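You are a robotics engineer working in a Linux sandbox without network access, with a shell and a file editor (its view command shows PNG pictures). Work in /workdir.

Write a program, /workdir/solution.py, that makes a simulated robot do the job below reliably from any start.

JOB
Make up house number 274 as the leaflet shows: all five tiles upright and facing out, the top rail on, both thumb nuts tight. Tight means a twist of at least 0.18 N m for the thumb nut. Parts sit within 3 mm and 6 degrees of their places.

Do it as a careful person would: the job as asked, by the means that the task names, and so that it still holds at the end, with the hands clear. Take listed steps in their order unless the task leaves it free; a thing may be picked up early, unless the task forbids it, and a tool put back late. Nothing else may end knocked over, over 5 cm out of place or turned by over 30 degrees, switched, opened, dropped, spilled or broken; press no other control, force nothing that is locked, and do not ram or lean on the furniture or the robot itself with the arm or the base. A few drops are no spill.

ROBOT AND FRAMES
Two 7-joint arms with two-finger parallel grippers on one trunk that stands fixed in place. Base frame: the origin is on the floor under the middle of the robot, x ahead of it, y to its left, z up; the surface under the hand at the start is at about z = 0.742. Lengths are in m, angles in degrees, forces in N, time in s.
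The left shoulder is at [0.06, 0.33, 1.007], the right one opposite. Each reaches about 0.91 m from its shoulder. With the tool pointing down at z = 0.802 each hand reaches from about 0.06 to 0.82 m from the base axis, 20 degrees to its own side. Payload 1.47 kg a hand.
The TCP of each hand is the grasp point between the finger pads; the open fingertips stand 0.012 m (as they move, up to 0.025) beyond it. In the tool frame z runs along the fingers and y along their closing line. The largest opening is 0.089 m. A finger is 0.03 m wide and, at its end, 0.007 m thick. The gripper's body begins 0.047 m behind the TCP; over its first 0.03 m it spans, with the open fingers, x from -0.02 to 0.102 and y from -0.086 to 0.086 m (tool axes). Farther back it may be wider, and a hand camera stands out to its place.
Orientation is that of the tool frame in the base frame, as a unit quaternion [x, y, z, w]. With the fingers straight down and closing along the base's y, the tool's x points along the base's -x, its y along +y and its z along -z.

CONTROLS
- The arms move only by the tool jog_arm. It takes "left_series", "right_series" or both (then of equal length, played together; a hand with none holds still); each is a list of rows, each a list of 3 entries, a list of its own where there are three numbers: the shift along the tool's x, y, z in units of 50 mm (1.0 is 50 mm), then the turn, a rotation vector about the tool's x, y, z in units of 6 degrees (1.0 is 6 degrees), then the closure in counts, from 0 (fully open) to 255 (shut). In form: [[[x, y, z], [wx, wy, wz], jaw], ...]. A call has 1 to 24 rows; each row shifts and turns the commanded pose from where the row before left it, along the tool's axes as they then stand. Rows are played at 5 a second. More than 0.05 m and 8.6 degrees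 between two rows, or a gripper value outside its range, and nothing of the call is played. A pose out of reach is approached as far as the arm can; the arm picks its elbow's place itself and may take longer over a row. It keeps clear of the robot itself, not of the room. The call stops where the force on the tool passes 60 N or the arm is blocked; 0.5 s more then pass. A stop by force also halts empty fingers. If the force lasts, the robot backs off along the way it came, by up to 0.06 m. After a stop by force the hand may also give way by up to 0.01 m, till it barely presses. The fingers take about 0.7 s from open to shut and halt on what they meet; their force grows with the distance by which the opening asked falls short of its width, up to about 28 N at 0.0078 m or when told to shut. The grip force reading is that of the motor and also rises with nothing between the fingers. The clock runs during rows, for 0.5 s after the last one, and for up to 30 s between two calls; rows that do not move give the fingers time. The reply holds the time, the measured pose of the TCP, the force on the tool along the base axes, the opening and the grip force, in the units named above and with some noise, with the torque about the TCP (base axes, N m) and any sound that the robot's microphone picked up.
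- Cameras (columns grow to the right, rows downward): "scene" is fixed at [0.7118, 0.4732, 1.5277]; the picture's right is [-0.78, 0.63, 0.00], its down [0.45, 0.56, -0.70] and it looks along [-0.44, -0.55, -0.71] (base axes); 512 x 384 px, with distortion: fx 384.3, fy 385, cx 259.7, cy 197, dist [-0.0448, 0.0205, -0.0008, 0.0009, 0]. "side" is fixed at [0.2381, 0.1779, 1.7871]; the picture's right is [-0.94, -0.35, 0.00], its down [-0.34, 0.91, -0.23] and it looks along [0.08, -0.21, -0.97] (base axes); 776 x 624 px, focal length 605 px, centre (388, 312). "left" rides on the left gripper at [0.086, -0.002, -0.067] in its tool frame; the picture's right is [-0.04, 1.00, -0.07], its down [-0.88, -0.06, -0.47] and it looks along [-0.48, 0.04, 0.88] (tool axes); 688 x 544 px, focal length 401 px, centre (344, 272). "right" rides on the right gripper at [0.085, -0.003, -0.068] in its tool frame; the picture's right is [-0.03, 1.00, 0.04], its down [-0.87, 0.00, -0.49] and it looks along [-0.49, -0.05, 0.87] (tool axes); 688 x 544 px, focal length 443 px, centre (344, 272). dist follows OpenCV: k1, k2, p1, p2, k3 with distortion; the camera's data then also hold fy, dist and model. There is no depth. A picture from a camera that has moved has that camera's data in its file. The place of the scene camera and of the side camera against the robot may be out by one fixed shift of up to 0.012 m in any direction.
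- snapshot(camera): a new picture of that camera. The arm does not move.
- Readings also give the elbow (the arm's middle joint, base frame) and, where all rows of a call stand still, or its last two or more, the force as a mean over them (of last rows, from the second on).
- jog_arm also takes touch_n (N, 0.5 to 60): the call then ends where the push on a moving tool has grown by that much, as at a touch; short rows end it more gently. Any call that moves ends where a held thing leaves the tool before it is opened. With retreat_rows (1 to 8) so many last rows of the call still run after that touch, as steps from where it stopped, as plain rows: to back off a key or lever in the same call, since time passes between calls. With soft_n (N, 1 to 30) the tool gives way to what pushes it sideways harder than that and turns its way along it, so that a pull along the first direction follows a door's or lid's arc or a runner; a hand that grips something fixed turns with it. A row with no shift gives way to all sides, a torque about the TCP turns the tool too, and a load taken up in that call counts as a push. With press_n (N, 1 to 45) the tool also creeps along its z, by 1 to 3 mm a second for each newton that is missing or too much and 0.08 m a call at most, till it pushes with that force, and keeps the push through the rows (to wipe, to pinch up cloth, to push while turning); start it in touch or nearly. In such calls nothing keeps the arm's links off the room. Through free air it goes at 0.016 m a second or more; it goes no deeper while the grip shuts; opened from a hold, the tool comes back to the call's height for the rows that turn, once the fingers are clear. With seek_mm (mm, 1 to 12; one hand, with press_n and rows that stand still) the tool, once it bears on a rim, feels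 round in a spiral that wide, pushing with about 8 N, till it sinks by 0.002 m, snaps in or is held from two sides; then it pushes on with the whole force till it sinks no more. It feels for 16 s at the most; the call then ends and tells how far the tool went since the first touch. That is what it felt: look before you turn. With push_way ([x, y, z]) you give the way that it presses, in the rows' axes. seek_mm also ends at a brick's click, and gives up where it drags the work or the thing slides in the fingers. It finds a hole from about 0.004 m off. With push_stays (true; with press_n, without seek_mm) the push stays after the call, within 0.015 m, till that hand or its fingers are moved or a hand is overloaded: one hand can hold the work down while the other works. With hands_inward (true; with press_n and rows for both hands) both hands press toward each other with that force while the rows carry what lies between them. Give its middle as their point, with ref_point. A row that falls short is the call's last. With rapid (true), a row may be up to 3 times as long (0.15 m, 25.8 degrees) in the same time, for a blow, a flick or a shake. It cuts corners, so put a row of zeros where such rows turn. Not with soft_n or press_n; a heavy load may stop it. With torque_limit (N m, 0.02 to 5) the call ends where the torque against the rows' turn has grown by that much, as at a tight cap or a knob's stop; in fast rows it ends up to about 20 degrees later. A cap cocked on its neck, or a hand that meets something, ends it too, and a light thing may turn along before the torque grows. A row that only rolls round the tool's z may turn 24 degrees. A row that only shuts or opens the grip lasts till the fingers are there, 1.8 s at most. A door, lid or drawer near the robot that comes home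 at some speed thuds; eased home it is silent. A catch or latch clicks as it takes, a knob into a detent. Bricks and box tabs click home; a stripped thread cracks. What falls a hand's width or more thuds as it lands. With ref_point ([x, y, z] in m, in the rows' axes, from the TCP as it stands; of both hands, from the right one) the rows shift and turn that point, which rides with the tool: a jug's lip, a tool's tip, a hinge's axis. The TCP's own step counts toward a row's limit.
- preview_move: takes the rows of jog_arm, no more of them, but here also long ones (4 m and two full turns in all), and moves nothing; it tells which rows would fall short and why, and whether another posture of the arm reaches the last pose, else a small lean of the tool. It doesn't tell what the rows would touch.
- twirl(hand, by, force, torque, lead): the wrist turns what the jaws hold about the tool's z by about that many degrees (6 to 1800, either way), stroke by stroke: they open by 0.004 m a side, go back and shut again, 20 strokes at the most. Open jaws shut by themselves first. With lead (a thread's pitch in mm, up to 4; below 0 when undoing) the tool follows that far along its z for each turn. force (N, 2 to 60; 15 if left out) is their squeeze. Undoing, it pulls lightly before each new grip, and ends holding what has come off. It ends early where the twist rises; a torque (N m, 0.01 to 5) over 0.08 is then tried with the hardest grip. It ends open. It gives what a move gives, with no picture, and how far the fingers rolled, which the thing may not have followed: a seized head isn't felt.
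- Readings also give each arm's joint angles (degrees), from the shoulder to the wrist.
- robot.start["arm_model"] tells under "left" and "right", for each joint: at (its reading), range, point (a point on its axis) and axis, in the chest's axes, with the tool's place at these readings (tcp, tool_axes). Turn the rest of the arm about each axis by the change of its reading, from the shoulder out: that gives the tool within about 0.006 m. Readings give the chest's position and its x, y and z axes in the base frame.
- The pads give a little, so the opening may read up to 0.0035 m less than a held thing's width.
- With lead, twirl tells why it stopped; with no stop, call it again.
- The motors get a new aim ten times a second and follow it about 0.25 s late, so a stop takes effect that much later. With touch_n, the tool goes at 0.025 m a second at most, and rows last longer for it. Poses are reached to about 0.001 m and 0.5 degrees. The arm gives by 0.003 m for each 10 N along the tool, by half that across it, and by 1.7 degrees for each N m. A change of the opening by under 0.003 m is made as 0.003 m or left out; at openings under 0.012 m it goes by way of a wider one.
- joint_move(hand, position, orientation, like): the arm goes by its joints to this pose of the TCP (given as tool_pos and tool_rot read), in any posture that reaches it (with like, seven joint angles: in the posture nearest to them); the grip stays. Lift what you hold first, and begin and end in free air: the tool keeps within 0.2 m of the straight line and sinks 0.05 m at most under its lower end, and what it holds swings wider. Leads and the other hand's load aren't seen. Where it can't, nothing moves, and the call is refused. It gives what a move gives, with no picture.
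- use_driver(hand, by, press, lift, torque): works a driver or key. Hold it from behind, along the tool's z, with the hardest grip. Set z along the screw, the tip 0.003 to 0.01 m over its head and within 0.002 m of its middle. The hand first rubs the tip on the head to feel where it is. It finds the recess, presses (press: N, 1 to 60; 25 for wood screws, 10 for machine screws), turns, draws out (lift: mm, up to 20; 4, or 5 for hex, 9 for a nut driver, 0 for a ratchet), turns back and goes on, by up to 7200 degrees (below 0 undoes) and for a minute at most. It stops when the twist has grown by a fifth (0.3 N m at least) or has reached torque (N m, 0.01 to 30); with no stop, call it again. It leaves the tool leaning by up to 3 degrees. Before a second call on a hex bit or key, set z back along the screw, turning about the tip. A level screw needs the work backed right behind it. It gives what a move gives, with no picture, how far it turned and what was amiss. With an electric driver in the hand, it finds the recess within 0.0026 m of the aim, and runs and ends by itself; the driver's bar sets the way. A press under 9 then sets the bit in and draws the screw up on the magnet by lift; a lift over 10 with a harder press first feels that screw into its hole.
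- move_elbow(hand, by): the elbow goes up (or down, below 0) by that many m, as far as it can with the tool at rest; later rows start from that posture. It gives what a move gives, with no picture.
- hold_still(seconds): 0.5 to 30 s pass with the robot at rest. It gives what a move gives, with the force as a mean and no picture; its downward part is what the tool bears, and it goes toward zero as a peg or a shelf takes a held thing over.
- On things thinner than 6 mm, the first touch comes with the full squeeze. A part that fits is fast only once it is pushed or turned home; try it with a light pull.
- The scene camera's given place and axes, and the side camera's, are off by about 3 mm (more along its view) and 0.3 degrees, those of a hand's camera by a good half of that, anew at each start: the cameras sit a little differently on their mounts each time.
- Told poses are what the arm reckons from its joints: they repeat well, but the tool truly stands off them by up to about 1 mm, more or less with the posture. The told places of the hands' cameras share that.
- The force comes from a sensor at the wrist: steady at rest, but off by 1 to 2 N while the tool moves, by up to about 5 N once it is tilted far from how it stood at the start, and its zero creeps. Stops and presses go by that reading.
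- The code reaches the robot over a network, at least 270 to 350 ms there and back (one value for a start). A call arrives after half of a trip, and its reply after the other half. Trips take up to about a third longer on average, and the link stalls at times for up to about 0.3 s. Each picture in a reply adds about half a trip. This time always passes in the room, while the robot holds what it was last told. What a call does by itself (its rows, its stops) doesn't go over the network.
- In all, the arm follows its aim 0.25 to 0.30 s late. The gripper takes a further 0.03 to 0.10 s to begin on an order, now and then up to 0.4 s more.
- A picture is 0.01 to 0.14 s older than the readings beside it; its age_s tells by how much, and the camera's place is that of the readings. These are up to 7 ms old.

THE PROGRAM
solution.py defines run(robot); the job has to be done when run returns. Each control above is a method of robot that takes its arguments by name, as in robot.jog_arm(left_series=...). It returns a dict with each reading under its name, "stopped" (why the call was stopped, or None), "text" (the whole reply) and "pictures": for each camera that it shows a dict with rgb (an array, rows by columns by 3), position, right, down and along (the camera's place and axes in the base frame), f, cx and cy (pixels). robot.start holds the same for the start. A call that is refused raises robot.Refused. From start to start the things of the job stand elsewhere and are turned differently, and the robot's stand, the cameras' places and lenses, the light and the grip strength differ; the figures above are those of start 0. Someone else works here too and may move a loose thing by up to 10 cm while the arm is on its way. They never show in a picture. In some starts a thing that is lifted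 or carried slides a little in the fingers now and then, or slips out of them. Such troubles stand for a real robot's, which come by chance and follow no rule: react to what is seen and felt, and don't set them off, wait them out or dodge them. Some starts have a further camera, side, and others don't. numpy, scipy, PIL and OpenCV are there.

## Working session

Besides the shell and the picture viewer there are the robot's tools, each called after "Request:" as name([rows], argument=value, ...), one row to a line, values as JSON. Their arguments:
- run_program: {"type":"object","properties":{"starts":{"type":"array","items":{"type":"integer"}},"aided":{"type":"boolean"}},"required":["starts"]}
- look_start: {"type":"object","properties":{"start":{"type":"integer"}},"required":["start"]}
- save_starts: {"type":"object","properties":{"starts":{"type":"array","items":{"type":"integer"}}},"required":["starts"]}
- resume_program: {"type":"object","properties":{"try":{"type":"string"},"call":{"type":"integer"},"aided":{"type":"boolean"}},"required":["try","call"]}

Start 0 reads:
time_s: 0.0
left_tool_pos: [0.4138, 0.2082, 1.0665]
left_tool_rot: [-0.001, 1.0, 0.0, 0.001]
left_contact_force: [0.0, 0.0, 0.0]
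left_ft_torque: [0.0, 0.0, 0.0]
left_grip_width: 0.0889
left_gripper_force: 0.1
left_joint angles: [71.2, -28.9, -40.7, 120.2, -18.6, 82.9, -143.2]
left_elbow: [0.0579, 0.4421, 1.2829]
right_tool_pos: [0.4703, -0.187, 1.0247]
right_tool_rot: [0.001, 1.0, 0.001, 0.0]
right_contact_force: [0.0, 0.0, 0.0]
right_ft_torque: [0.0, 0.0, 0.0]
right_grip_width: 0.0889
right_gripper_force: 0.2
right_joint angles: [98.7, -27.6, -66.6, 115.3, -25.7, 77.7, -139.3]
right_elbow: [0.1251, -0.4389, 1.2761]
chest position: [-0.0, 0.0001, 1.007]
chest axes: [[1.0, -0.0001, 0.0], [0.0001, 1.0, 0.0], [0.0, 0.0, 1.0]]
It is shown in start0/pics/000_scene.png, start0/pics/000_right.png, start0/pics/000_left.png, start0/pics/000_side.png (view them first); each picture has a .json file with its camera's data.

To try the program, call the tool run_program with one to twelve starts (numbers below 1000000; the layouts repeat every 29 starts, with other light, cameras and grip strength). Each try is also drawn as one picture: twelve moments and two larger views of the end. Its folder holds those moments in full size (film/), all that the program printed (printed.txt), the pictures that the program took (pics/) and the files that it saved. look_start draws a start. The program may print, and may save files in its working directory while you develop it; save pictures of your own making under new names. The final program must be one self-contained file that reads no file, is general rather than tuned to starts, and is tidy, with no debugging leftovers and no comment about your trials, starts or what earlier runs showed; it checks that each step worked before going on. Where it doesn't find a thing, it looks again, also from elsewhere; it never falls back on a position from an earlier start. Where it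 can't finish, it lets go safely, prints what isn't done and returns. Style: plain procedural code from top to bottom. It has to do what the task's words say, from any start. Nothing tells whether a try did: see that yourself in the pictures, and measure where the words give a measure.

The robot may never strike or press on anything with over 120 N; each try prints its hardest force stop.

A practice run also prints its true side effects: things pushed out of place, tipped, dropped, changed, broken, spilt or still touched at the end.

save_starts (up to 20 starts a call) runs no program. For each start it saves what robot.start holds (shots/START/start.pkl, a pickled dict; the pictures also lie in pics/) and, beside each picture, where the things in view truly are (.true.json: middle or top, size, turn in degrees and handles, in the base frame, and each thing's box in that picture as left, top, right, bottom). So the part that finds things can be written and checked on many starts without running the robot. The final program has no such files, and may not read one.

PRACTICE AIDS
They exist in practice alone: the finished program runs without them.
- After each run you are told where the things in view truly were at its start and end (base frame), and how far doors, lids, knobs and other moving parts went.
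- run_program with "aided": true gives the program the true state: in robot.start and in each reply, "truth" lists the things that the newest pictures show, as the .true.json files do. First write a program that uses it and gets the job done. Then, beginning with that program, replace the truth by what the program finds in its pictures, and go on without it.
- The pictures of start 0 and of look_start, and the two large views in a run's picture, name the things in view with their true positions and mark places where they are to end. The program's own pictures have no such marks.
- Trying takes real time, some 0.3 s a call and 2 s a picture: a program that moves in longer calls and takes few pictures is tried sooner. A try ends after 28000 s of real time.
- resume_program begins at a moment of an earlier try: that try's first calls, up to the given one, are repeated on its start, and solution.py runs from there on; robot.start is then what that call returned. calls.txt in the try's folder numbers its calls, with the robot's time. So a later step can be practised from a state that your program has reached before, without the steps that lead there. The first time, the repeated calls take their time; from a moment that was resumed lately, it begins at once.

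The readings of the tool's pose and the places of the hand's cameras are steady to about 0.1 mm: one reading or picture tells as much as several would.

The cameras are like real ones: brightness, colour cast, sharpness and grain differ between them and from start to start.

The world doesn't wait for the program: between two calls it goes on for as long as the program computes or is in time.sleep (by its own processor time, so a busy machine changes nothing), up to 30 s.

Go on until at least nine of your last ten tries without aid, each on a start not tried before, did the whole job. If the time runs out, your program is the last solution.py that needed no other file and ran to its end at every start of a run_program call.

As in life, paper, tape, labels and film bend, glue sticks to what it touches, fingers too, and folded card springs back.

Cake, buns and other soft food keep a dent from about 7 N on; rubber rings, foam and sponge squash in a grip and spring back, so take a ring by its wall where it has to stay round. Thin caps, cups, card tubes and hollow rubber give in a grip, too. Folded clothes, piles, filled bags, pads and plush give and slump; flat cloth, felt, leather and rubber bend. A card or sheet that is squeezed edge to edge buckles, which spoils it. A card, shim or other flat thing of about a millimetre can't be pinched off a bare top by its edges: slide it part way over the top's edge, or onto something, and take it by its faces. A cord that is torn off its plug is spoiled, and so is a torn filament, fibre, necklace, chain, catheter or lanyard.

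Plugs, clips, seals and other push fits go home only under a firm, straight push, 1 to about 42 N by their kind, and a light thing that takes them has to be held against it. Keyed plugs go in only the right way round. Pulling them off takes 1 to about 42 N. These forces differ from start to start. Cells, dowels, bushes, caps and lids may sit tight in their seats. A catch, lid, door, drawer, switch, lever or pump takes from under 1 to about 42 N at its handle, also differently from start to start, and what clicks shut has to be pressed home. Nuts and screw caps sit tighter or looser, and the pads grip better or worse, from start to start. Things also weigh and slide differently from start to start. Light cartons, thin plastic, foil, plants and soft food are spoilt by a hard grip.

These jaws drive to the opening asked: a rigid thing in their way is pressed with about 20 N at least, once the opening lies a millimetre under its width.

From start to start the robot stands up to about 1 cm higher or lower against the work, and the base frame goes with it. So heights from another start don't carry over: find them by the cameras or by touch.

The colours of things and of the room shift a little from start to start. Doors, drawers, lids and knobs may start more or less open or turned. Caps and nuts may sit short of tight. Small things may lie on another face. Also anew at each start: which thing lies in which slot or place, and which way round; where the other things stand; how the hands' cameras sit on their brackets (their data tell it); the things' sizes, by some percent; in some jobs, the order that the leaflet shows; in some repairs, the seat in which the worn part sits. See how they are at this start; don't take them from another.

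```bash
cd /workdir; ls -laR . | head -60; cat start0/pics/*.json; nproc; free -g; python3 --version
```

```text
.:
total 16
drwxr-xr-x  4 agent agent 4096 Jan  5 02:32 .
drwxr-xr-x 22 root  root  4096 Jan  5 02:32 ..
drwxr-xr-x  2 agent agent 4096 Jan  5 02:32 pics
drwxr-xr-x  3 agent agent 4096 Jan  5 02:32 start0

./pics:
total 8
drwxr-xr-x 2 agent agent 4096 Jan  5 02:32 .
drwxr-xr-x 4 agent agent 4096 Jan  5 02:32 ..

./start0:
total 12
drwxr-xr-x 3 agent agent 4096 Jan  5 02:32 .
drwxr-xr-x 4 agent agent 4096 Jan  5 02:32 ..
drwxr-xr-x 2 agent agent 4096 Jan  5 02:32 pics

./start0/pics:
total 2144
drwxr-xr-x 2 agent agent   4096 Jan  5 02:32 .
drwxr-xr-x 3 agent agent   4096 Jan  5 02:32 ..
-rw-r--r-- 1 agent agent    198 Jan  1  1970 000_left.json
-rw-r--r-- 1 agent agent 530645 Jan  1  1970 000_left.png
-rw-r--r-- 1 agent agent    201 Jan  1  1970 000_right.json
-rw-r--r-- 1 agent agent 560654 Jan  1  1970 000_right.png
-rw-r--r-- 1 agent agent    276 Jan  1  1970 000_scene.json
-rw-r--r-- 1 agent agent 288863 Jan  1  1970 000_scene.png
-rw-r--r-- 1 agent agent    199 Jan  1  1970 000_side.json
-rw-r--r-- 1 agent agent 785532 Jan  1  1970 000_side.png
{"position": [0.3286, 0.2072, 1.1312], "right": [0.0385, 0.9971, 0.0662], "down": [0.8778, -0.0654, 0.4746], "along": [0.4775, 0.0398, -0.8777], "f": 401.4, "cx": 344.0, "cy": 272.0, "age_s": 0.039}{"position": [0.3859, -0.1891, 1.0912], "right": [0.0325, 0.9987, -0.0404], "down": [0.8686, -0.0082, 0.4954], "along": [0.4944, -0.0511, -0.8677], "f": 443.3, "cx": 344.0, "cy": 272.0, "age_s": 0.042}{"position": [0.7118, 0.4732, 1.5277], "right": [-0.7798, 0.626, 0.0], "down": [0.4472, 0.5571, -0.6997], "along": [-0.4381, -0.5456, -0.7144], "f": 384.3, "cx": 259.7, "cy": 197.0, "fy": 385.0, "dist": [-0.0448, 0.0205, -0.0008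, 0.0009, 0], "model": "radial", "age_s": 0.066}{"position": [0.2381, 0.1779, 1.7871], "right": [-0.9376, -0.3477, 0.0], "down": [-0.3386, 0.9129, -0.2282], "along": [0.0793, -0.2139, -0.9736], "f": 604.6, "cx": 388.0, "cy": 312.0, "age_s": 0.107}2
               total        used        free      shared  buff/cache   available
Mem:               3           0           3           0           0           3
Swap:              0           0           0
Python 3.13.15
```

View /workdir/start0/pics/000_scene.png

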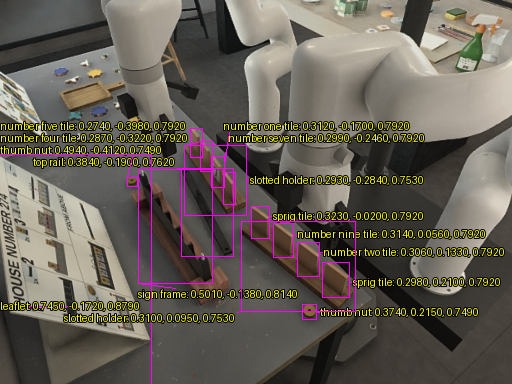

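View /workdir/start0/pics/000_right.png

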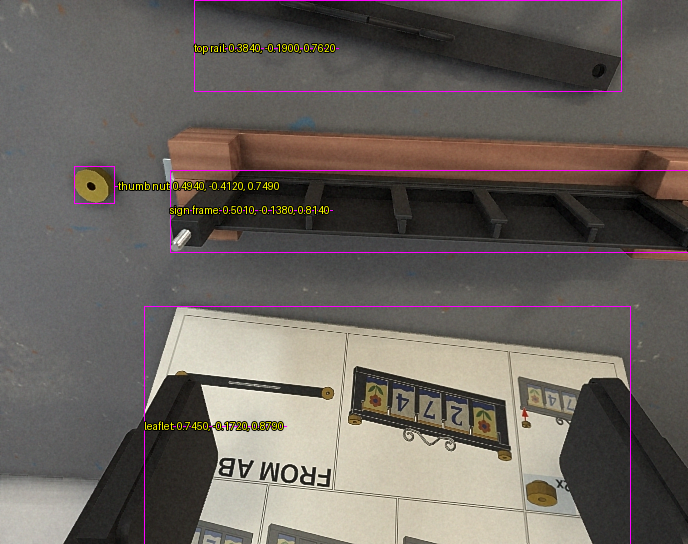

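View /workdir/start0/pics/000_left.png

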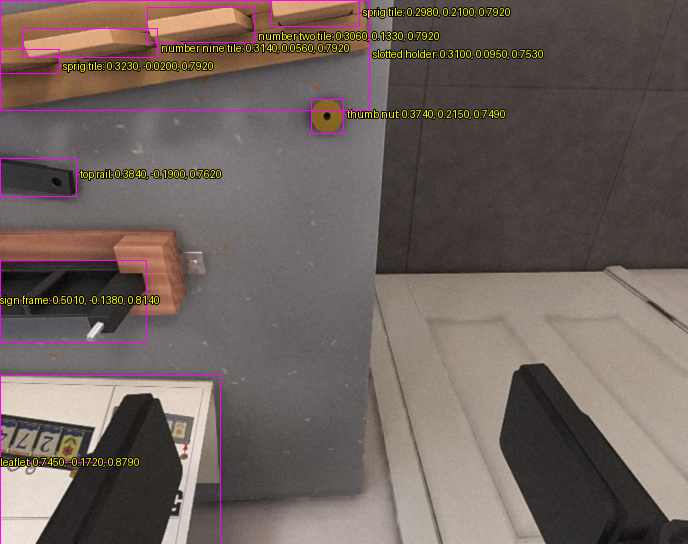

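View /workdir/start0/pics/000_side.png

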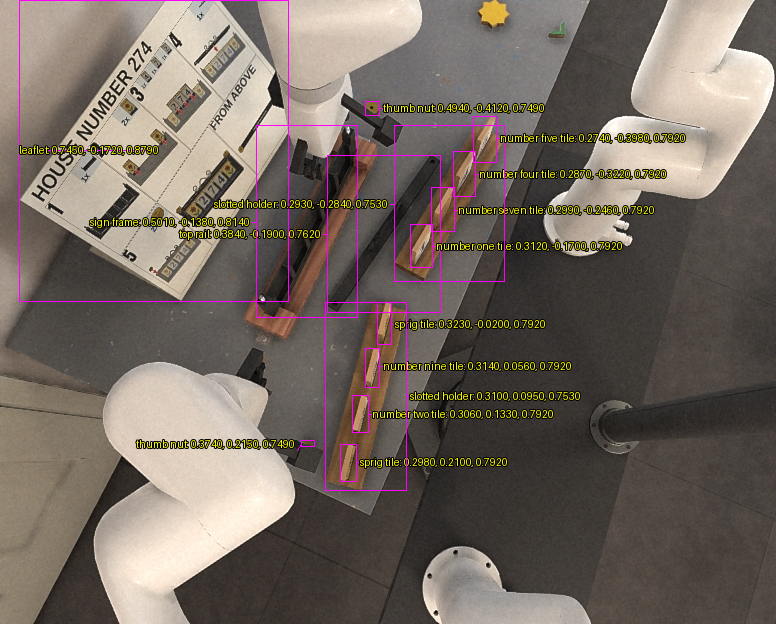

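Request:
save_starts(starts=[0,1,2,3,4,5,6,7,8,9,10,11,12,13,14,15,16,17,18,19])

```text
shots/0: start.pkl, pics/000_scene.true.json, pics/000_right.true.json, pics/000_left.true.json, pics/000_side.true.json
shots/1: start.pkl, pics/000_scene.true.json, pics/000_right.true.json, pics/000_left.true.json, pics/000_side.true.json
shots/2: start.pkl, pics/000_scene.true.json, pics/000_right.true.json, pics/000_left.true.json, pics/000_side.true.json
shots/3: start.pkl, pics/000_scene.true.json, pics/000_right.true.json, pics/000_left.true.json, pics/000_side.true.json
shots/4: start.pkl, pics/000_scene.true.json, pics/000_right.true.json, pics/000_left.true.json, pics/000_side.true.json
shots/5: start.pkl, pics/000_scene.true.json, pics/000_right.true.json, pics/000_left.true.json, pics/000_side.true.json
shots/6: start.pkl, pics/000_scene.true.json, pics/000_right.true.json, pics/000_left.true.json, pics/000_side.true.json
shots/7: start.pkl, pics/000_scene.true.json, pics/000_right.true.json, pics/000_left.true.json, pics/000_side.true.json
shots/8: start.pkl, pics/000_scene.true.json, pics/000_right.true.json, pics/000_left.true.json, pics/000_side.true.json
shots/9: start.pkl, pics/000_scene.true.json, pics/000_right.true.json, pics/000_left.true.json, pics/000_side.true.json
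shots/10: start.pkl, pics/000_scene.true.json, pics/000_right.true.json, pics/000_left.true.json, pics/000_side.true.json
shots/11: start.pkl, pics/000_scene.true.json, pics/000_right.true.json, pics/000_left.true.json, pics/000_side.true.json
shots/12: start.pkl, pics/000_scene.true.json, pics/000_right.true.json, pics/000_left.true.json, pics/000_side.true.json
shots/13: start.pkl, pics/000_scene.true.json, pics/000_right.true.json, pics/000_left.true.json, pics/000_side.true.json
shots/14: start.pkl, pics/000_scene.true.json, pics/000_right.true.json, pics/000_left.true.json, pics/000_side.true.json
shots/15: start.pkl, pics/000_scene.true.json, pics/000_right.true.json, pics/000_left.true.json, pics/000_side.true.json
shots/16: start.pkl, pics/000_scene.true.json, pics/000_right.true.json, pics/000_left.true.json, pics/000_side.true.json
shots/17: start.pkl, pics/000_scene.true.json, pics/000_right.true.json, pics/000_left.true.json, pics/000_side.true.json
shots/18: start.pkl, pics/000_scene.true.json, pics/000_right.true.json, pics/000_left.true.json, pics/000_side.true.json
shots/19: start.pkl, pics/000_scene.true.json, pics/000_right.true.json, pics/000_left.true.json, pics/000_side.true.json
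```

```bash
cd /workdir; ls shots shots/0 shots/0/pics; cat shots/0/pics/*side*.true.json; pip list 2>/dev/null
```

```text
shots:
0
1
10
11
12
13
14
15
16
17
18
19
2
3
4
5
6
7
8
9

shots/0:
pics
start.pkl

shots/0/pics:
000_left.json
000_left.png
000_left.true.json
000_right.json
000_right.png
000_right.true.json
000_scene.json
000_scene.png
000_scene.true.json
000_side.json
000_side.png
000_side.true.json
{"time_s": 0.0, "things": [{"name": "sprig tile", "centre": [0.323, -0.02, 0.792], "size": [0.054, 0.009, 0.086], "yaw": -84.0, "tilt": 0, "foot_top_z": [0.75, 0.835], "box": [377, 302, 391, 344]}, {"name": "number two tile", "centre": [0.306, 0.133, 0.792], "size": [0.054, 0.009, 0.086], "yaw": -84.0, "tilt": 0, "foot_top_z": [0.75, 0.835], "box": [352, 395, 368, 432]}, {"name": "number seven tile", "centre": [0.299, -0.246, 0.792], "size": [0.054, 0.009, 0.086], "yaw": 81.0, "tilt": 0, "foot_top_z": [0.75, 0.835], "box": [431, 187, 454, 231]}, {"name": "number four tile", "centre": [0.287, -0.322, 0.792], "size": [0.054, 0.009, 0.086], "yaw": -100.0, "tilt": 0, "foot_top_z": [0.75, 0.835], "box": [453, 151, 475, 196]}, {"name": "sprig tile", "centre": [0.298, 0.21, 0.792], "size": [0.054, 0.009, 0.086], "yaw": -83.0, "tilt": 0, "foot_top_z": [0.75, 0.835], "box": [340, 444, 356, 481]}, {"name": "top rail", "centre": [0.384, -0.19, 0.762], "size": [0.343, 0.021, 0.04], "yaw": -103.0, "tilt": 0, "foot_top_z": [0.742, 0.782], "box": [327, 155, 440, 312]}, {"name": "thumb nut", "centre": [0.374, 0.215, 0.749], "size": [0.028, 0.028, 0.014], "yaw": -17.0, "tilt": 0, "foot_top_z": [0.742, 0.756], "box": [301, 440, 314, 446]}, {"name": "thumb nut", "centre": [0.494, -0.412, 0.749], "size": [0.028, 0.028, 0.014], "yaw": 149.0, "tilt": 0, "foot_top_z": [0.742, 0.756], "box":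 [365, 101, 379, 115]}, {"name": "sign frame", "centre": [0.501, -0.138, 0.814], "size": [0.339, 0.019, 0.117], "yaw": -93.0, "tilt": 0, "foot_top_z": [0.755, 0.872], "box": [256, 125, 357, 317]}, {"name": "number one tile", "centre": [0.312, -0.17, 0.792], "size": [0.054, 0.009, 0.086], "yaw": -99.0, "tilt": 0, "foot_top_z": [0.75, 0.835], "box": [410, 224, 432, 267]}, {"name": "number nine tile", "centre": [0.314, 0.056, 0.792], "size": [0.054, 0.009, 0.086], "yaw": -84.0, "tilt": 0, "foot_top_z": [0.75, 0.835], "box": [365, 348, 379, 387]}, {"name": "leaflet", "centre": [0.745, -0.172, 0.879], "size": [0.432, 0.198, 0.273], "yaw": -98.0, "tilt": 0, "foot_top_z": [0.742, 1.015], "box": [19, 0, 288, 301]}, {"name": "slotted holder", "centre": [0.293, -0.284, 0.753], "size": [0.309, 0.06, 0.023], "yaw": -99.0, "tilt": 0, "foot_top_z": [0.742, 0.765], "box": [394, 125, 504, 281]}, {"name": "slotted holder", "centre": [0.31, 0.095, 0.753], "size": [0.309, 0.06, 0.023], "yaw": -84.0, "tilt": 0, "foot_top_z": [0.742, 0.765], "box": [325, 302, 406, 490]}, {"name": "number five tile", "centre": [0.274, -0.398, 0.792], "size": [0.054, 0.009, 0.086], "yaw": -99.0, "tilt": 0, "foot_top_z": [0.75, 0.835], "box": [473, 116, 496, 162]}]}
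```

Request:
save_starts(starts=[20,21,22,23,24,25,26,27,28,29,30,31,32,33,34,35,36,37,38,39])

```text
shots/20: start.pkl, pics/000_scene.true.json, pics/000_right.true.json, pics/000_left.true.json, pics/000_side.true.json
shots/21: start.pkl, pics/000_scene.true.json, pics/000_right.true.json, pics/000_left.true.json, pics/000_side.true.json
shots/22: start.pkl, pics/000_scene.true.json, pics/000_right.true.json, pics/000_left.true.json, pics/000_side.true.json
shots/23: start.pkl, pics/000_scene.true.json, pics/000_right.true.json, pics/000_left.true.json, pics/000_side.true.json
shots/24: start.pkl, pics/000_scene.true.json, pics/000_right.true.json, pics/000_left.true.json, pics/000_side.true.json
shots/25: start.pkl, pics/000_scene.true.json, pics/000_right.true.json, pics/000_left.true.json, pics/000_side.true.json
shots/26: start.pkl, pics/000_scene.true.json, pics/000_right.true.json, pics/000_left.true.json, pics/000_side.true.json
shots/27: start.pkl, pics/000_scene.true.json, pics/000_right.true.json, pics/000_left.true.json, pics/000_side.true.json
shots/28: start.pkl, pics/000_scene.true.json, pics/000_right.true.json, pics/000_left.true.json, pics/000_side.true.json
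shots/29: start.pkl, pics/000_scene.true.json, pics/000_right.true.json, pics/000_left.true.json, pics/000_side.true.json
shots/30: start.pkl, pics/000_scene.true.json, pics/000_right.true.json, pics/000_left.true.json, pics/000_side.true.json
shots/31: start.pkl, pics/000_scene.true.json, pics/000_right.true.json, pics/000_left.true.json, pics/000_side.true.json
shots/32: start.pkl, pics/000_scene.true.json, pics/000_right.true.json, pics/000_left.true.json, pics/000_side.true.json
shots/33: start.pkl, pics/000_scene.true.json, pics/000_right.true.json, pics/000_left.true.json, pics/000_side.true.json
shots/34: start.pkl, pics/000_scene.true.json, pics/000_right.true.json, pics/000_left.true.json, pics/000_side.true.json
shots/35: start.pkl, pics/000_scene.true.json, pics/000_right.true.json, pics/000_left.true.json, pics/000_side.true.json
shots/36: start.pkl, pics/000_scene.true.json, pics/000_right.true.json, pics/000_left.true.json, pics/000_side.true.json
shots/37: start.pkl, pics/000_scene.true.json, pics/000_right.true.json, pics/000_left.true.json, pics/000_side.true.json
shots/38: start.pkl, pics/000_scene.true.json, pics/000_right.true.json, pics/000_left.true.json, pics/000_side.true.json
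shots/39: start.pkl, pics/000_scene.true.json, pics/000_right.true.json, pics/000_left.true.json, pics/000_side.true.json
```

```bash
cd /workdir; mkdir -p dev; cat > dev/summ.py <<'E'
import json,glob,pickle,sys
import numpy as np
for s in range(40):
    th={}
    for f in glob.glob(f'shots/{s}/pics/*.true.json'):
        for t in json.load(open(f))['things']:
            th[(t['name'],tuple(t['centre']))]=t
    st=pickle.load(open(f'shots/{s}/start.pkl','rb'))
    print('==',s,list(st['pictures']),st['left_tool_pos'],st['right_tool_pos'], [st['pictures'][k]['f'] for k in ('left','right')])
    if s<4 or s==29:
      for k in sorted(th):
        t=th[k]; print('  ',t['name'],t['centre'],t['size'],t['yaw'],t['tilt'],t['foot_top_z'],{a:b for a,b in t.items() if a not in('name','centre','size','yaw','tilt','foot_top_z','box')})
E
python3 dev/summ.py; python3 -c "
import pickle
s=pickle.load(open('shots/0/start.pkl','rb'))
for k,v in s.items():
    if k!='pictures': print(k,v)
print({k:v for k,v in s['pictures']['left'].items() if k!='rgb'})
import cv2,scipy,numpy;print(cv2.__version__,scipy.__version__,numpy.__version__)
"
```

```text
== 0 ['scene', 'right', 'left', 'side'] [0.4138, 0.2082, 1.0665] [0.4703, -0.187, 1.0247] [401.4, 443.3]
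   leaflet [0.745, -0.172, 0.879] [0.432, 0.198, 0.273] -98.0 0 [0.742, 1.015] {}
   number five tile [0.274, -0.398, 0.792] [0.054, 0.009, 0.086] -99.0 0 [0.75, 0.835] {}
   number four tile [0.287, -0.322, 0.792] [0.054, 0.009, 0.086] -100.0 0 [0.75, 0.835] {}
   number nine tile [0.314, 0.056, 0.792] [0.054, 0.009, 0.086] -84.0 0 [0.75, 0.835] {}
   number one tile [0.312, -0.17, 0.792] [0.054, 0.009, 0.086] -99.0 0 [0.75, 0.835] {}
   number seven tile [0.299, -0.246, 0.792] [0.054, 0.009, 0.086] 81.0 0 [0.75, 0.835] {}
   number two tile [0.306, 0.133, 0.792] [0.054, 0.009, 0.086] -84.0 0 [0.75, 0.835] {}
   sign frame [0.501, -0.138, 0.814] [0.339, 0.019, 0.117] -93.0 0 [0.755, 0.872] {}
   slotted holder [0.293, -0.284, 0.753] [0.309, 0.06, 0.023] -99.0 0 [0.742, 0.765] {}
   slotted holder [0.31, 0.095, 0.753] [0.309, 0.06, 0.023] -84.0 0 [0.742, 0.765] {}
   sprig tile [0.298, 0.21, 0.792] [0.054, 0.009, 0.086] -83.0 0 [0.75, 0.835] {}
   sprig tile [0.323, -0.02, 0.792] [0.054, 0.009, 0.086] -84.0 0 [0.75, 0.835] {}
   thumb nut [0.374, 0.215, 0.749] [0.028, 0.028, 0.014] -17.0 0 [0.742, 0.756] {}
   thumb nut [0.494, -0.412, 0.749] [0.028, 0.028, 0.014] 149.0 0 [0.742, 0.756] {}
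   top rail [0.384, -0.19, 0.762] [0.343, 0.021, 0.04] -103.0 0 [0.742, 0.782] {}
== 1 ['scene', 'right', 'left', 'side'] [0.4414, 0.1392, 1.0231] [0.4494, -0.2247, 1.0229] [428.2, 483.2]
   leaflet [0.837, 0.067, 0.862] [0.413, 0.189, 0.261] -78.0 0 [0.732, 0.993] {}
   number five tile [0.43, -0.314, 0.778] [0.049, 0.008, 0.079] -73.0 0 [0.739, 0.818] {}
   number four tile [0.346, 0.16, 0.778] [0.049, 0.008, 0.079] -85.0 0 [0.739, 0.818] {}
   number nine tile [0.353, 0.09, 0.778] [0.049, 0.008, 0.079] -85.0 0 [0.739, 0.818] {}
   number one tile [0.369, -0.109, 0.778] [0.049, 0.008, 0.079] -73.0 0 [0.739, 0.818] {}
   number seven tile [0.41, -0.246, 0.778] [0.049, 0.008, 0.079] -73.0 0 [0.739, 0.818] {}
   number two tile [0.339, 0.231, 0.778] [0.049, 0.008, 0.079] -85.0 0 [0.739, 0.818] {}
   sign frame [0.594, -0.028, 0.798] [0.312, 0.018, 0.108] -85.0 0 [0.744, 0.852] {}
   slotted holder [0.35, 0.125, 0.742] [0.284, 0.055, 0.021] -85.0 0 [0.732, 0.753] {}
   slotted holder [0.4, -0.212, 0.742] [0.284, 0.055, 0.021] -73.0 0 [0.732, 0.753] {}
   sprig tile [0.36, 0.019, 0.778] [0.049, 0.008, 0.079] 97.0 0 [0.739, 0.818] {}
   sprig tile [0.389, -0.178, 0.778] [0.049, 0.008, 0.079] 105.0 0 [0.739, 0.818] {}
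   thumb nut [0.631, 0.137, 0.738] [0.026, 0.026, 0.013] -25.0 0 [0.732, 0.745] {}
   thumb nut [0.681, -0.127, 0.738] [0.026, 0.026, 0.013] 161.0 0 [0.732, 0.745] {}
   top rail [0.493, -0.095, 0.75] [0.316, 0.02, 0.037] -88.0 0 [0.732, 0.768] {}
== 2 ['scene', 'right', 'left', 'side'] [0.3897, 0.0387, 1.0519] [0.4903, -0.358, 1.0303] [468.4, 393.4]
   number five tile [0.743, -0.414, 0.788] [0.047, 0.008, 0.075] -39.0 0 [0.75, 0.826] {}
   number four tile [0.444, -0.01, 0.788] [0.047, 0.008, 0.075] 111.0 0 [0.75, 0.826] {}
   number nine tile [0.492, -0.136, 0.788] [0.047, 0.008, 0.075] -69.0 0 [0.75, 0.826] {}
   number one tile [0.587, -0.285, 0.788] [0.047, 0.008, 0.075] -39.0 0 [0.75, 0.826] {}
   number seven tile [0.639, -0.328, 0.788] [0.047, 0.008, 0.075] 141.0 0 [0.75, 0.826] {}
   number two tile [0.468, -0.073, 0.788] [0.047, 0.008, 0.075] -69.0 0 [0.75, 0.826] {}
   sign frame [0.727, -0.106, 0.807] [0.297, 0.017, 0.103] -51.0 0 [0.755, 0.858] {}
   slotted holder [0.48, -0.105, 0.754] [0.271, 0.053, 0.02] -69.0 0 [0.744, 0.764] {}
   slotted holder [0.665, -0.349, 0.754] [0.271, 0.053, 0.02] -39.0 0 [0.744, 0.764] {}
   sprig tile [0.515, -0.2, 0.788] [0.047, 0.008, 0.075] -69.0 0 [0.75, 0.826] {}
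   sprig tile [0.691, -0.371, 0.788] [0.047, 0.008, 0.075] 141.0 0 [0.75, 0.826] {}
   thumb nut [0.438, 0.063, 0.75] [0.024, 0.024, 0.012] -86.0 0 [0.744, 0.756] {}
   thumb nut [0.762, -0.302, 0.75] [0.024, 0.024, 0.012] -70.0 0 [0.744, 0.756] {}
   top rail [0.611, -0.051, 0.761] [0.301, 0.019, 0.035] 130.0 0 [0.744, 0.779] {}
== 3 ['scene', 'right', 'left', 'side'] [0.4186, 0.1965, 1.0107] [0.3428, -0.6132, 1.0877] [386.7, 476.2]
   leaflet [0.821, 0.195, 0.86] [0.402, 0.185, 0.254] -47.0 0 [0.733, 0.987] {}
   number four tile [0.357, 0.114, 0.778] [0.048, 0.008, 0.077] 133.0 0 [0.74, 0.816] {}
   number nine tile [0.404, 0.063, 0.778] [0.048, 0.008, 0.077] -47.0 0 [0.74, 0.816] {}
   number one tile [0.562, -0.156, 0.778] [0.048, 0.008, 0.077] -45.0 0 [0.74, 0.816] {}
   number seven tile [0.61, -0.205, 0.778] [0.048, 0.008, 0.077] 135.0 0 [0.74, 0.816] {}
   number two tile [0.451, 0.013, 0.778] [0.048, 0.008, 0.077] 133.0 0 [0.74, 0.816] {}
   sign frame [0.692, 0.049, 0.797] [0.303, 0.017, 0.105] -49.0 0 [0.745, 0.85] {}
   slotted holder [0.381, 0.089, 0.743] [0.276, 0.054, 0.02] -47.0 0 [0.733, 0.753] {}
   sprig tile [0.31, 0.165, 0.778] [0.048, 0.008, 0.077] 134.0 0 [0.74, 0.816] {}
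   sprig tile [0.659, -0.254, 0.778] [0.048, 0.008, 0.077] 135.0 0 [0.74, 0.816] {}
   thumb nut [0.488, 0.143, 0.739] [0.025, 0.025, 0.012] 41.0 0 [0.733, 0.745] {}
   thumb nut [0.78, -0.218, 0.739] [0.025, 0.025, 0.012] -127.0 0 [0.733, 0.745] {}
   top rail [0.629, -0.063, 0.751] [0.307, 0.019, 0.036] -54.0 0 [0.733, 0.769] {}
== 4 ['scene', 'right', 'left', 'side'] [0.4247, 0.1842, 1.0484] [0.3737, -0.117, 1.1096] [423.1, 460.4]
== 5 ['scene', 'right', 'left', 'side'] [0.3865, -0.0589, 1.0556] [0.4316, -0.4738, 1.058] [403.5, 448.3]
== 6 ['scene', 'right', 'left', 'side'] [0.418, 0.1981, 1.0895] [0.441, -0.1397, 1.0137] [409.1, 472.8]
== 7 ['scene', 'right', 'left', 'side'] [0.4196, 0.1965, 1.1321] [0.4421, -0.138, 1.0619] [471.1, 385.9]
== 8 ['scene', 'right', 'left', 'side'] [0.3719, 0.1227, 1.1157] [0.4181, -0.1985, 1.0476] [430.0, 403.6]
== 9 ['scene', 'right', 'left', 'side'] [0.4431, 0.1342, 1.0624] [0.3859, -0.2554, 1.0543] [389.4, 488.2]
== 10 ['scene', 'right', 'left', 'side'] [0.4246, 0.1845, 1.0549] [0.4253, -0.1827, 1.0079] [414.2, 440.7]
== 11 ['scene', 'right', 'left', 'side'] [0.4339, 0.1616, 1.027] [0.445, -0.1266, 1.0211] [486.2, 429.5]
== 12 ['scene', 'right', 'left', 'side'] [0.3786, 0.0991, 1.1149] [0.4423, -0.3256, 1.052] [392.2, 452.5]
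== 13 ['scene', 'right', 'left', 'side'] [0.5165, 0.3801, 1.0085] [0.403, -0.5369, 1.0522] [415.8, 390.1]
== 14 ['scene', 'right', 'left', 'side'] [0.3864, -0.0655, 1.098] [0.4427, -0.4765, 1.0263] [396.7, 480.7]
== 15 ['scene', 'right', 'left', 'side'] [0.4277, 0.1769, 1.0692] [0.4032, -0.2276, 1.0669] [472.4, 393.8]
== 16 ['scene', 'right', 'left', 'side'] [0.3559, 0.1636, 1.1204] [0.439, -0.1464, 1.0683] [447.6, 459.5]
== 17 ['scene', 'right', 'left', 'side'] [0.4155, 0.2042, 1.0638] [0.4576, -0.6594, 1.0734] [454.7, 468.8]
== 18 ['scene', 'right', 'left', 'side'] [0.414, 0.2061, 1.0465] [0.4119, -0.2103, 1.0542] [403.0, 393.5]
== 19 ['scene', 'right', 'left', 'side'] [0.3664, 0.1387, 1.1125] [0.5226, -0.2711, 1.0095] [484.2, 458.3]
== 20 ['scene', 'right', 'left', 'side'] [0.384, -0.0737, 1.0595] [0.3834, -0.5136, 1.0899] [454.1, 412.3]
== 21 ['scene', 'right', 'left', 'side'] [0.3939, 0.3133, 1.1135] [0.3909, -0.0256, 1.0663] [412.9, 423.3]
== 22 ['scene', 'right', 'left', 'side'] [0.4254, 0.1814, 1.0483] [0.4318, -0.1664, 1.0657] [477.7, 446.1]
== 23 ['scene', 'right', 'left', 'side'] [0.3915, -0.0023, 1.1265] [0.3923, -0.5063, 1.1102] [461.0, 429.3]
== 24 ['scene', 'right', 'left', 'side'] [0.4083, 0.2186, 1.0303] [0.3806, -0.0924, 1.1078] [387.2, 418.5]
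== 25 ['scene', 'right', 'left', 'side'] [0.373, 0.121, 1.0979] [0.3617, -0.149, 1.0902] [399.7, 413.4]
== 26 ['scene', 'right', 'left', 'side'] [0.4248, 0.1831, 1.0211] [0.462, -0.164, 1.0662] [420.0, 483.6]
== 27 ['scene', 'right', 'left', 'side'] [0.4292, 0.1721, 1.0653] [0.4246, -0.1847, 1.0308] [411.4, 386.0]
== 28 ['scene', 'right', 'left', 'side'] [0.4069, 0.2207, 1.0728] [0.4183, -0.1984, 1.0557] [437.8, 471.5]
== 29 ['scene', 'right', 'left', 'side'] [0.4119, 0.2119, 1.0657] [0.3701, -0.1274, 1.116] [419.4, 387.1]
   number five tile [0.274, -0.398, 0.792] [0.054, 0.009, 0.086] -99.0 0 [0.75, 0.835] {}
   number four tile [0.287, -0.322, 0.792] [0.054, 0.009, 0.086] -100.0 0 [0.75, 0.835] {}
   number nine tile [0.314, 0.056, 0.792] [0.054, 0.009, 0.086] -84.0 0 [0.75, 0.835] {}
   number one tile [0.312, -0.17, 0.792] [0.054, 0.009, 0.086] -99.0 0 [0.75, 0.835] {}
   number seven tile [0.299, -0.246, 0.792] [0.054, 0.009, 0.086] 81.0 0 [0.75, 0.835] {}
   number two tile [0.306, 0.133, 0.792] [0.054, 0.009, 0.086] -84.0 0 [0.75, 0.835] {}
   sign frame [0.501, -0.138, 0.814] [0.339, 0.019, 0.117] -93.0 0 [0.755, 0.872] {}
   slotted holder [0.293, -0.284, 0.753] [0.309, 0.06, 0.023] -99.0 0 [0.742, 0.765] {}
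   slotted holder [0.31, 0.095, 0.753] [0.309, 0.06, 0.023] -84.0 0 [0.742, 0.765] {}
   sprig tile [0.298, 0.21, 0.792] [0.054, 0.009, 0.086] -83.0 0 [0.75, 0.835] {}
   sprig tile [0.323, -0.02, 0.792] [0.054, 0.009, 0.086] -84.0 0 [0.75, 0.835] {}
   thumb nut [0.374, 0.215, 0.749] [0.028, 0.028, 0.014] -17.0 0 [0.742, 0.756] {}
   thumb nut [0.494, -0.412, 0.749] [0.028, 0.028, 0.014] 149.0 0 [0.742, 0.756] {}
   top rail [0.384, -0.19, 0.762] [0.343, 0.021, 0.04] -103.0 0 [0.742, 0.782] {}
== 30 ['scene', 'right', 'left', 'side'] [0.4482, 0.1149, 1.044] [0.4395, -0.2906, 1.0251] [422.9, 421.6]
== 31 ['scene', 'right', 'left', 'side'] [0.3846, 0.0763, 1.0941] [0.3602, -0.2902, 1.0863] [428.6, 478.4]
== 32 ['scene', 'right', 'left', 'side'] [0.4452, 0.1261, 1.0567] [0.4077, -0.2189, 1.088] [401.8, 426.2]
== 33 ['scene', 'right', 'left', 'side'] [0.3563, 0.1614, 1.0952] [0.3727, -0.1212, 1.1296] [426.2, 437.8]
== 34 ['scene', 'right', 'left', 'side'] [0.4594, -0.0529, 1.002] [0.3504, -0.5121, 1.0777] [478.6, 402.9]
== 35 ['scene', 'right', 'left', 'side'] [0.4598, 0.181, 1.0307] [0.3706, -0.1269, 1.0715] [418.2, 417.3]
== 36 ['scene', 'right', 'left', 'side'] [0.3517, 0.1722, 1.1222] [0.3641, -0.1437, 1.1069] [392.3, 452.8]
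== 37 ['scene', 'right', 'left', 'side'] [0.4297, 0.1712, 1.0281] [0.4358, -0.1539, 1.0353] [467.4, 470.7]
== 38 ['scene', 'right', 'left', 'side'] [0.3622, 0.1488, 1.0803] [0.3588, -0.1551, 1.0986] [471.0, 448.1]
== 39 ['scene', 'right', 'left', 'side'] [0.4481, 0.2441, 1.01] [0.4396, -0.1431, 1.0195] [469.8, 388.7]
stopped None
text time_s: 0.0
left_tool_pos: [0.4138, 0.2082, 1.0665]
left_tool_rot: [-0.001, 1.0, 0.0, 0.001]
left_contact_force: [0.0, 0.0, 0.0]
left_ft_torque: [0.0, 0.0, 0.0]
left_grip_width: 0.0889
left_gripper_force: 0.1
left_joint angles: [71.2, -28.9, -40.7, 120.2, -18.6, 82.9, -143.2]
left_elbow: [0.0579, 0.4421, 1.2829]
right_tool_pos: [0.4703, -0.187, 1.0247]
right_tool_rot: [0.001, 1.0, 0.001, 0.0]
right_contact_force: [0.0, 0.0, 0.0]
right_ft_torque: [0.0, 0.0, 0.0]
right_grip_width: 0.0889
right_gripper_force: 0.2
right_joint angles: [98.7, -27.6, -66.6, 115.3, -25.7, 77.7, -139.3]
right_elbow: [0.1251, -0.4389, 1.2761]
chest position: [-0.0, 0.0001, 1.007]
chest axes: [[1.0, -0.0001, 0.0], [0.0001, 1.0, 0.0], [0.0, 0.0, 1.0]]
time_s 0.0
left_tool_pos [0.4138, 0.2082, 1.0665]
left_tool_rot [-0.001, 1.0, 0.0, 0.001]
left_contact_force [0.0, 0.0, 0.0]
left_ft_torque [0.0, 0.0, 0.0]
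left_grip_width 0.0889
left_gripper_force 0.1
left_joint angles [71.2, -28.9, -40.7, 120.2, -18.6, 82.9, -143.2]
left_elbow [0.0579, 0.4421, 1.2829]
right_tool_pos [0.4703, -0.187, 1.0247]
right_tool_rot [0.001, 1.0, 0.001, 0.0]
right_contact_force [0.0, 0.0, 0.0]
right_ft_torque [0.0, 0.0, 0.0]
right_grip_width 0.0889
right_gripper_force 0.2
right_joint angles [98.7, -27.6, -66.6, 115.3, -25.7, 77.7, -139.3]
right_elbow [0.1251, -0.4389, 1.2761]
chest position [-0.0, 0.0001, 1.007]
chest axes [[1.0, -0.0001, 0.0], [0.0001, 1.0, 0.0], [0.0, 0.0, 1.0]]
arm_model {'left': {'at': [71.24, -28.94, -40.66, 120.24, -18.59, 82.85, -143.22], 'range': [[-175.0, 175.0], [-116.0, 118.0], [-175.0, 175.0], [-3.0, 181.0], [-175.0, 175.0], [-95.0, 178.0], [-175.0, 175.0]], 'point': [[0.06, 0.33, 0.0], [0.06, 0.33, 0.0], [0.0144, 0.4643, 0.2564], [0.058, 0.4423, 0.2757], [0.3526, 0.2536, 0.3063], [0.3526, 0.2536, 0.3063], [0.4136, 0.2082, 0.2093]], 'axis': [[0.0, 0.0, -1.0], [0.9469, 0.3216, 0.0], [0.1557, -0.4582, -0.8751], [0.5349, 0.7839, -0.3153], [-0.7958, 0.5928, 0.1236], [0.5975, 0.8019, 0.0011], [-0.0014, -0.0004, 1.0]], 'slides': [False, False, False, False, False, False, False], 'tcp': [0.4138, 0.2083, 0.0595], 'tool_axes': [[-1.0, -0.0016, -0.0014], [-0.0016, 1.0, 0.0004], [0.0014, 0.0004, -1.0]]}, 'right': {'at': [98.72, -27.61, -66.63, 115.35, -25.74, 77.66, -139.35], 'range': [[-175.0, 175.0], [-116.0, 118.0], [-175.0, 175.0], [-3.0, 181.0], [-175.0, 175.0], [-95.0, 178.0], [-175.0, 175.0]], 'point': [[0.06, -0.33, 0.0], [0.06, -0.33, 0.0], [0.0806, -0.4642, 0.2596], [0.1254, -0.4387, 0.2693], [0.4127, -0.2368, 0.2644], [0.4127, -0.2368, 0.2644], [0.4704, -0.1873, 0.1675]], 'axis': [[0.0, 0.0, 1.0], [-0.9884, -0.1516, 0.0], [0.0702, -0.4581, 0.8861], [-0.5154, 0.7439, 0.4254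], [0.7418, 0.6358, -0.2132], [-0.6506, 0.7594, 0.0012], [-0.0003, 0.0013, -1.0]], 'slides': [False, False, False, False, False, False, False], 'tcp': [0.4704, -0.1871, 0.0177], 'tool_axes': [[-1.0, 0.0011, 0.0003], [0.0011, 1.0, 0.0013], [-0.0003, 0.0013, -1.0]]}}
{'position': array([0.3286, 0.2072, 1.1312]), 'right': array([0.0385, 0.9971, 0.0662]), 'down': array([ 0.8778, -0.0654,  0.4746]), 'along': array([ 0.4775,  0.0398, -0.8777]), 'f': 401.4, 'cx': 344.0, 'cy': 272.0, 'age_s': 0.039}
4.12.0 1.16.1 2.3.5
```

```bash
cd /workdir; cat > dev/layouts.py <<'E'
import json,glob,pickle,sys,cv2
import numpy as np
def things(s):
    th={}
    for ss in (s,s+29):
      for f in glob.glob(f'shots/{ss}/pics/*.true.json'):
        for t in json.load(open(f))['things']:
            th[(t['name'],tuple(t['centre']))]=t
    return list(th.values())
if __name__=='__main__':
  ims=[]
  for s in range(30):
    im=np.full((260,330,3),255,np.uint8)
    P=lambda x,y:(int(165-y*240),int(255-x*240))
    for t in things(s):
        c=t['centre'];a=np.radians(t['yaw']);u=np.array([np.cos(a),np.sin(a)]);v=np.array([-u[1],u[0]])
        pts=[np.array(c[:2])+i*u*t['size'][0]/2+j*v*t['size'][1]/2 for i,j in((1,1),(1,-1),(-1,-1),(-1,1))]
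        n=t['name']
        col=(0,0,255) if n.split()[1:2] in(['two'],['seven'],['four']) or 'sprig' in n else (0,160,200) if 'nut' in n else (255,0,0) if 'frame' in n else (0,0,0) if 'rail' in n else (150,150,150)
        cv2.polylines(im,[np.array([P(*p) for p in pts])],True,col,2 if col!=(150,150,150) else 1)
        if t['tilt']: print(s,t)
    cv2.circle(im,P(.06,.33),4,(0,150,0),-1);cv2.circle(im,P(.06,-.33),4,(0,150,0),-1)
    cv2.putText(im,str(s),(5,20),0,.7,(0,0,0),2);cv2.rectangle(im,(0,0),(329,259),(0,0,0))
    ims.append(im)
  cv2.imwrite('pics/lay.png',np.vstack([np.hstack(ims[i:i+6]) for i in range(0,30,6)]))
  for s in range(29):
    T=things(s); f=[t for t in T if 'frame' in t['name']][0]
    print(s,len(T),f['centre'],f['size'],f['yaw'],f['foot_top_z'],[t['foot_top_z'] for t in T if 'nut' in t['name']], [t['size'] for t in T if 'rail' in t['name']], sorted(t['name'].split()[1] for t in T if 'number' in t['name']))
E
python3 dev/layouts.py
```

```text
0 15 [0.501, -0.138, 0.814] [0.339, 0.019, 0.117] -93.0 [0.755, 0.872] [[0.742, 0.756], [0.742, 0.756]] [[0.343, 0.021, 0.04]] ['five', 'four', 'nine', 'one', 'seven', 'two']
1 16 [0.594, -0.028, 0.798] [0.312, 0.018, 0.108] -85.0 [0.744, 0.852] [[0.732, 0.745], [0.732, 0.745]] [[0.316, 0.02, 0.037]] ['five', 'four', 'nine', 'one', 'seven', 'two']
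2 14 [0.727, -0.106, 0.807] [0.297, 0.017, 0.103] -51.0 [0.755, 0.858] [[0.744, 0.756], [0.744, 0.756]] [[0.301, 0.019, 0.035]] ['five', 'four', 'nine', 'one', 'seven', 'two']
3 17 [0.692, 0.049, 0.797] [0.303, 0.017, 0.105] -49.0 [0.745, 0.85] [[0.733, 0.745], [0.733, 0.745], [0.733, 0.745]] [[0.307, 0.019, 0.036]] ['five', 'four', 'nine', 'one', 'seven', 'two']
4 13 [0.687, -0.014, 0.819] [0.325, 0.018, 0.113] -90.0 [0.762, 0.875] [[0.75, 0.763], [0.75, 0.763]] [[0.329, 0.021, 0.038]] ['four', 'nine', 'one', 'seven', 'two']
5 15 [0.553, -0.357, 0.817] [0.325, 0.019, 0.113] -88.0 [0.761, 0.874] [[0.748, 0.762], [0.748, 0.762]] [[0.33, 0.021, 0.038]] ['five', 'four', 'nine', 'one', 'seven', 'two']
6 14 [0.608, -0.079, 0.799] [0.325, 0.019, 0.113] -87.0 [0.743, 0.856] [[0.73, 0.744], [0.73, 0.744]] [[0.33, 0.021, 0.038]] ['five', 'four', 'nine', 'one', 'seven', 'two']
7 14 [0.605, -0.104, 0.82] [0.342, 0.019, 0.119] -92.0 [0.761, 0.879] [[0.748, 0.762], [0.748, 0.762]] [[0.346, 0.022, 0.04]] ['five', 'four', 'nine', 'one', 'seven', 'two']
8 15 [0.543, -0.132, 0.812] [0.327, 0.019, 0.113] -90.0 [0.756, 0.869] [[0.743, 0.757], [0.743, 0.757]] [[0.331, 0.021, 0.038]] ['five', 'four', 'nine', 'one', 'seven', 'two']
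9 15 [0.663, 0.04, 0.8] [0.294, 0.017, 0.102] -49.0 [0.749, 0.851] [[0.738, 0.75], [0.738, 0.75]] [[0.298, 0.019, 0.034]] ['five', 'four', 'nine', 'one', 'seven', 'seven', 'two']
10 14 [0.721, 0.073, 0.798] [0.312, 0.018, 0.108] -49.0 [0.744, 0.852] [[0.732, 0.745], [0.732, 0.745]] [[0.316, 0.02, 0.037]] ['five', 'four', 'nine', 'one', 'seven', 'two']
11 15 [0.513, -0.069, 0.807] [0.308, 0.018, 0.107] -94.0 [0.753, 0.86] [[0.742, 0.754], [0.742, 0.754]] [[0.312, 0.019, 0.036]] ['five', 'four', 'nine', 'one', 'seven', 'two']Traceback (most recent call last):
  File "/workdir/dev/layouts.py", line 27, in <module>
    T=things(s); f=[t for t in T if 'frame' in t['name']][0]
                   ~~~~~~~~~~~~~~~~~~~~~~~~~~~~~~~~~~~~~~^^^
IndexError: list index out of range
```

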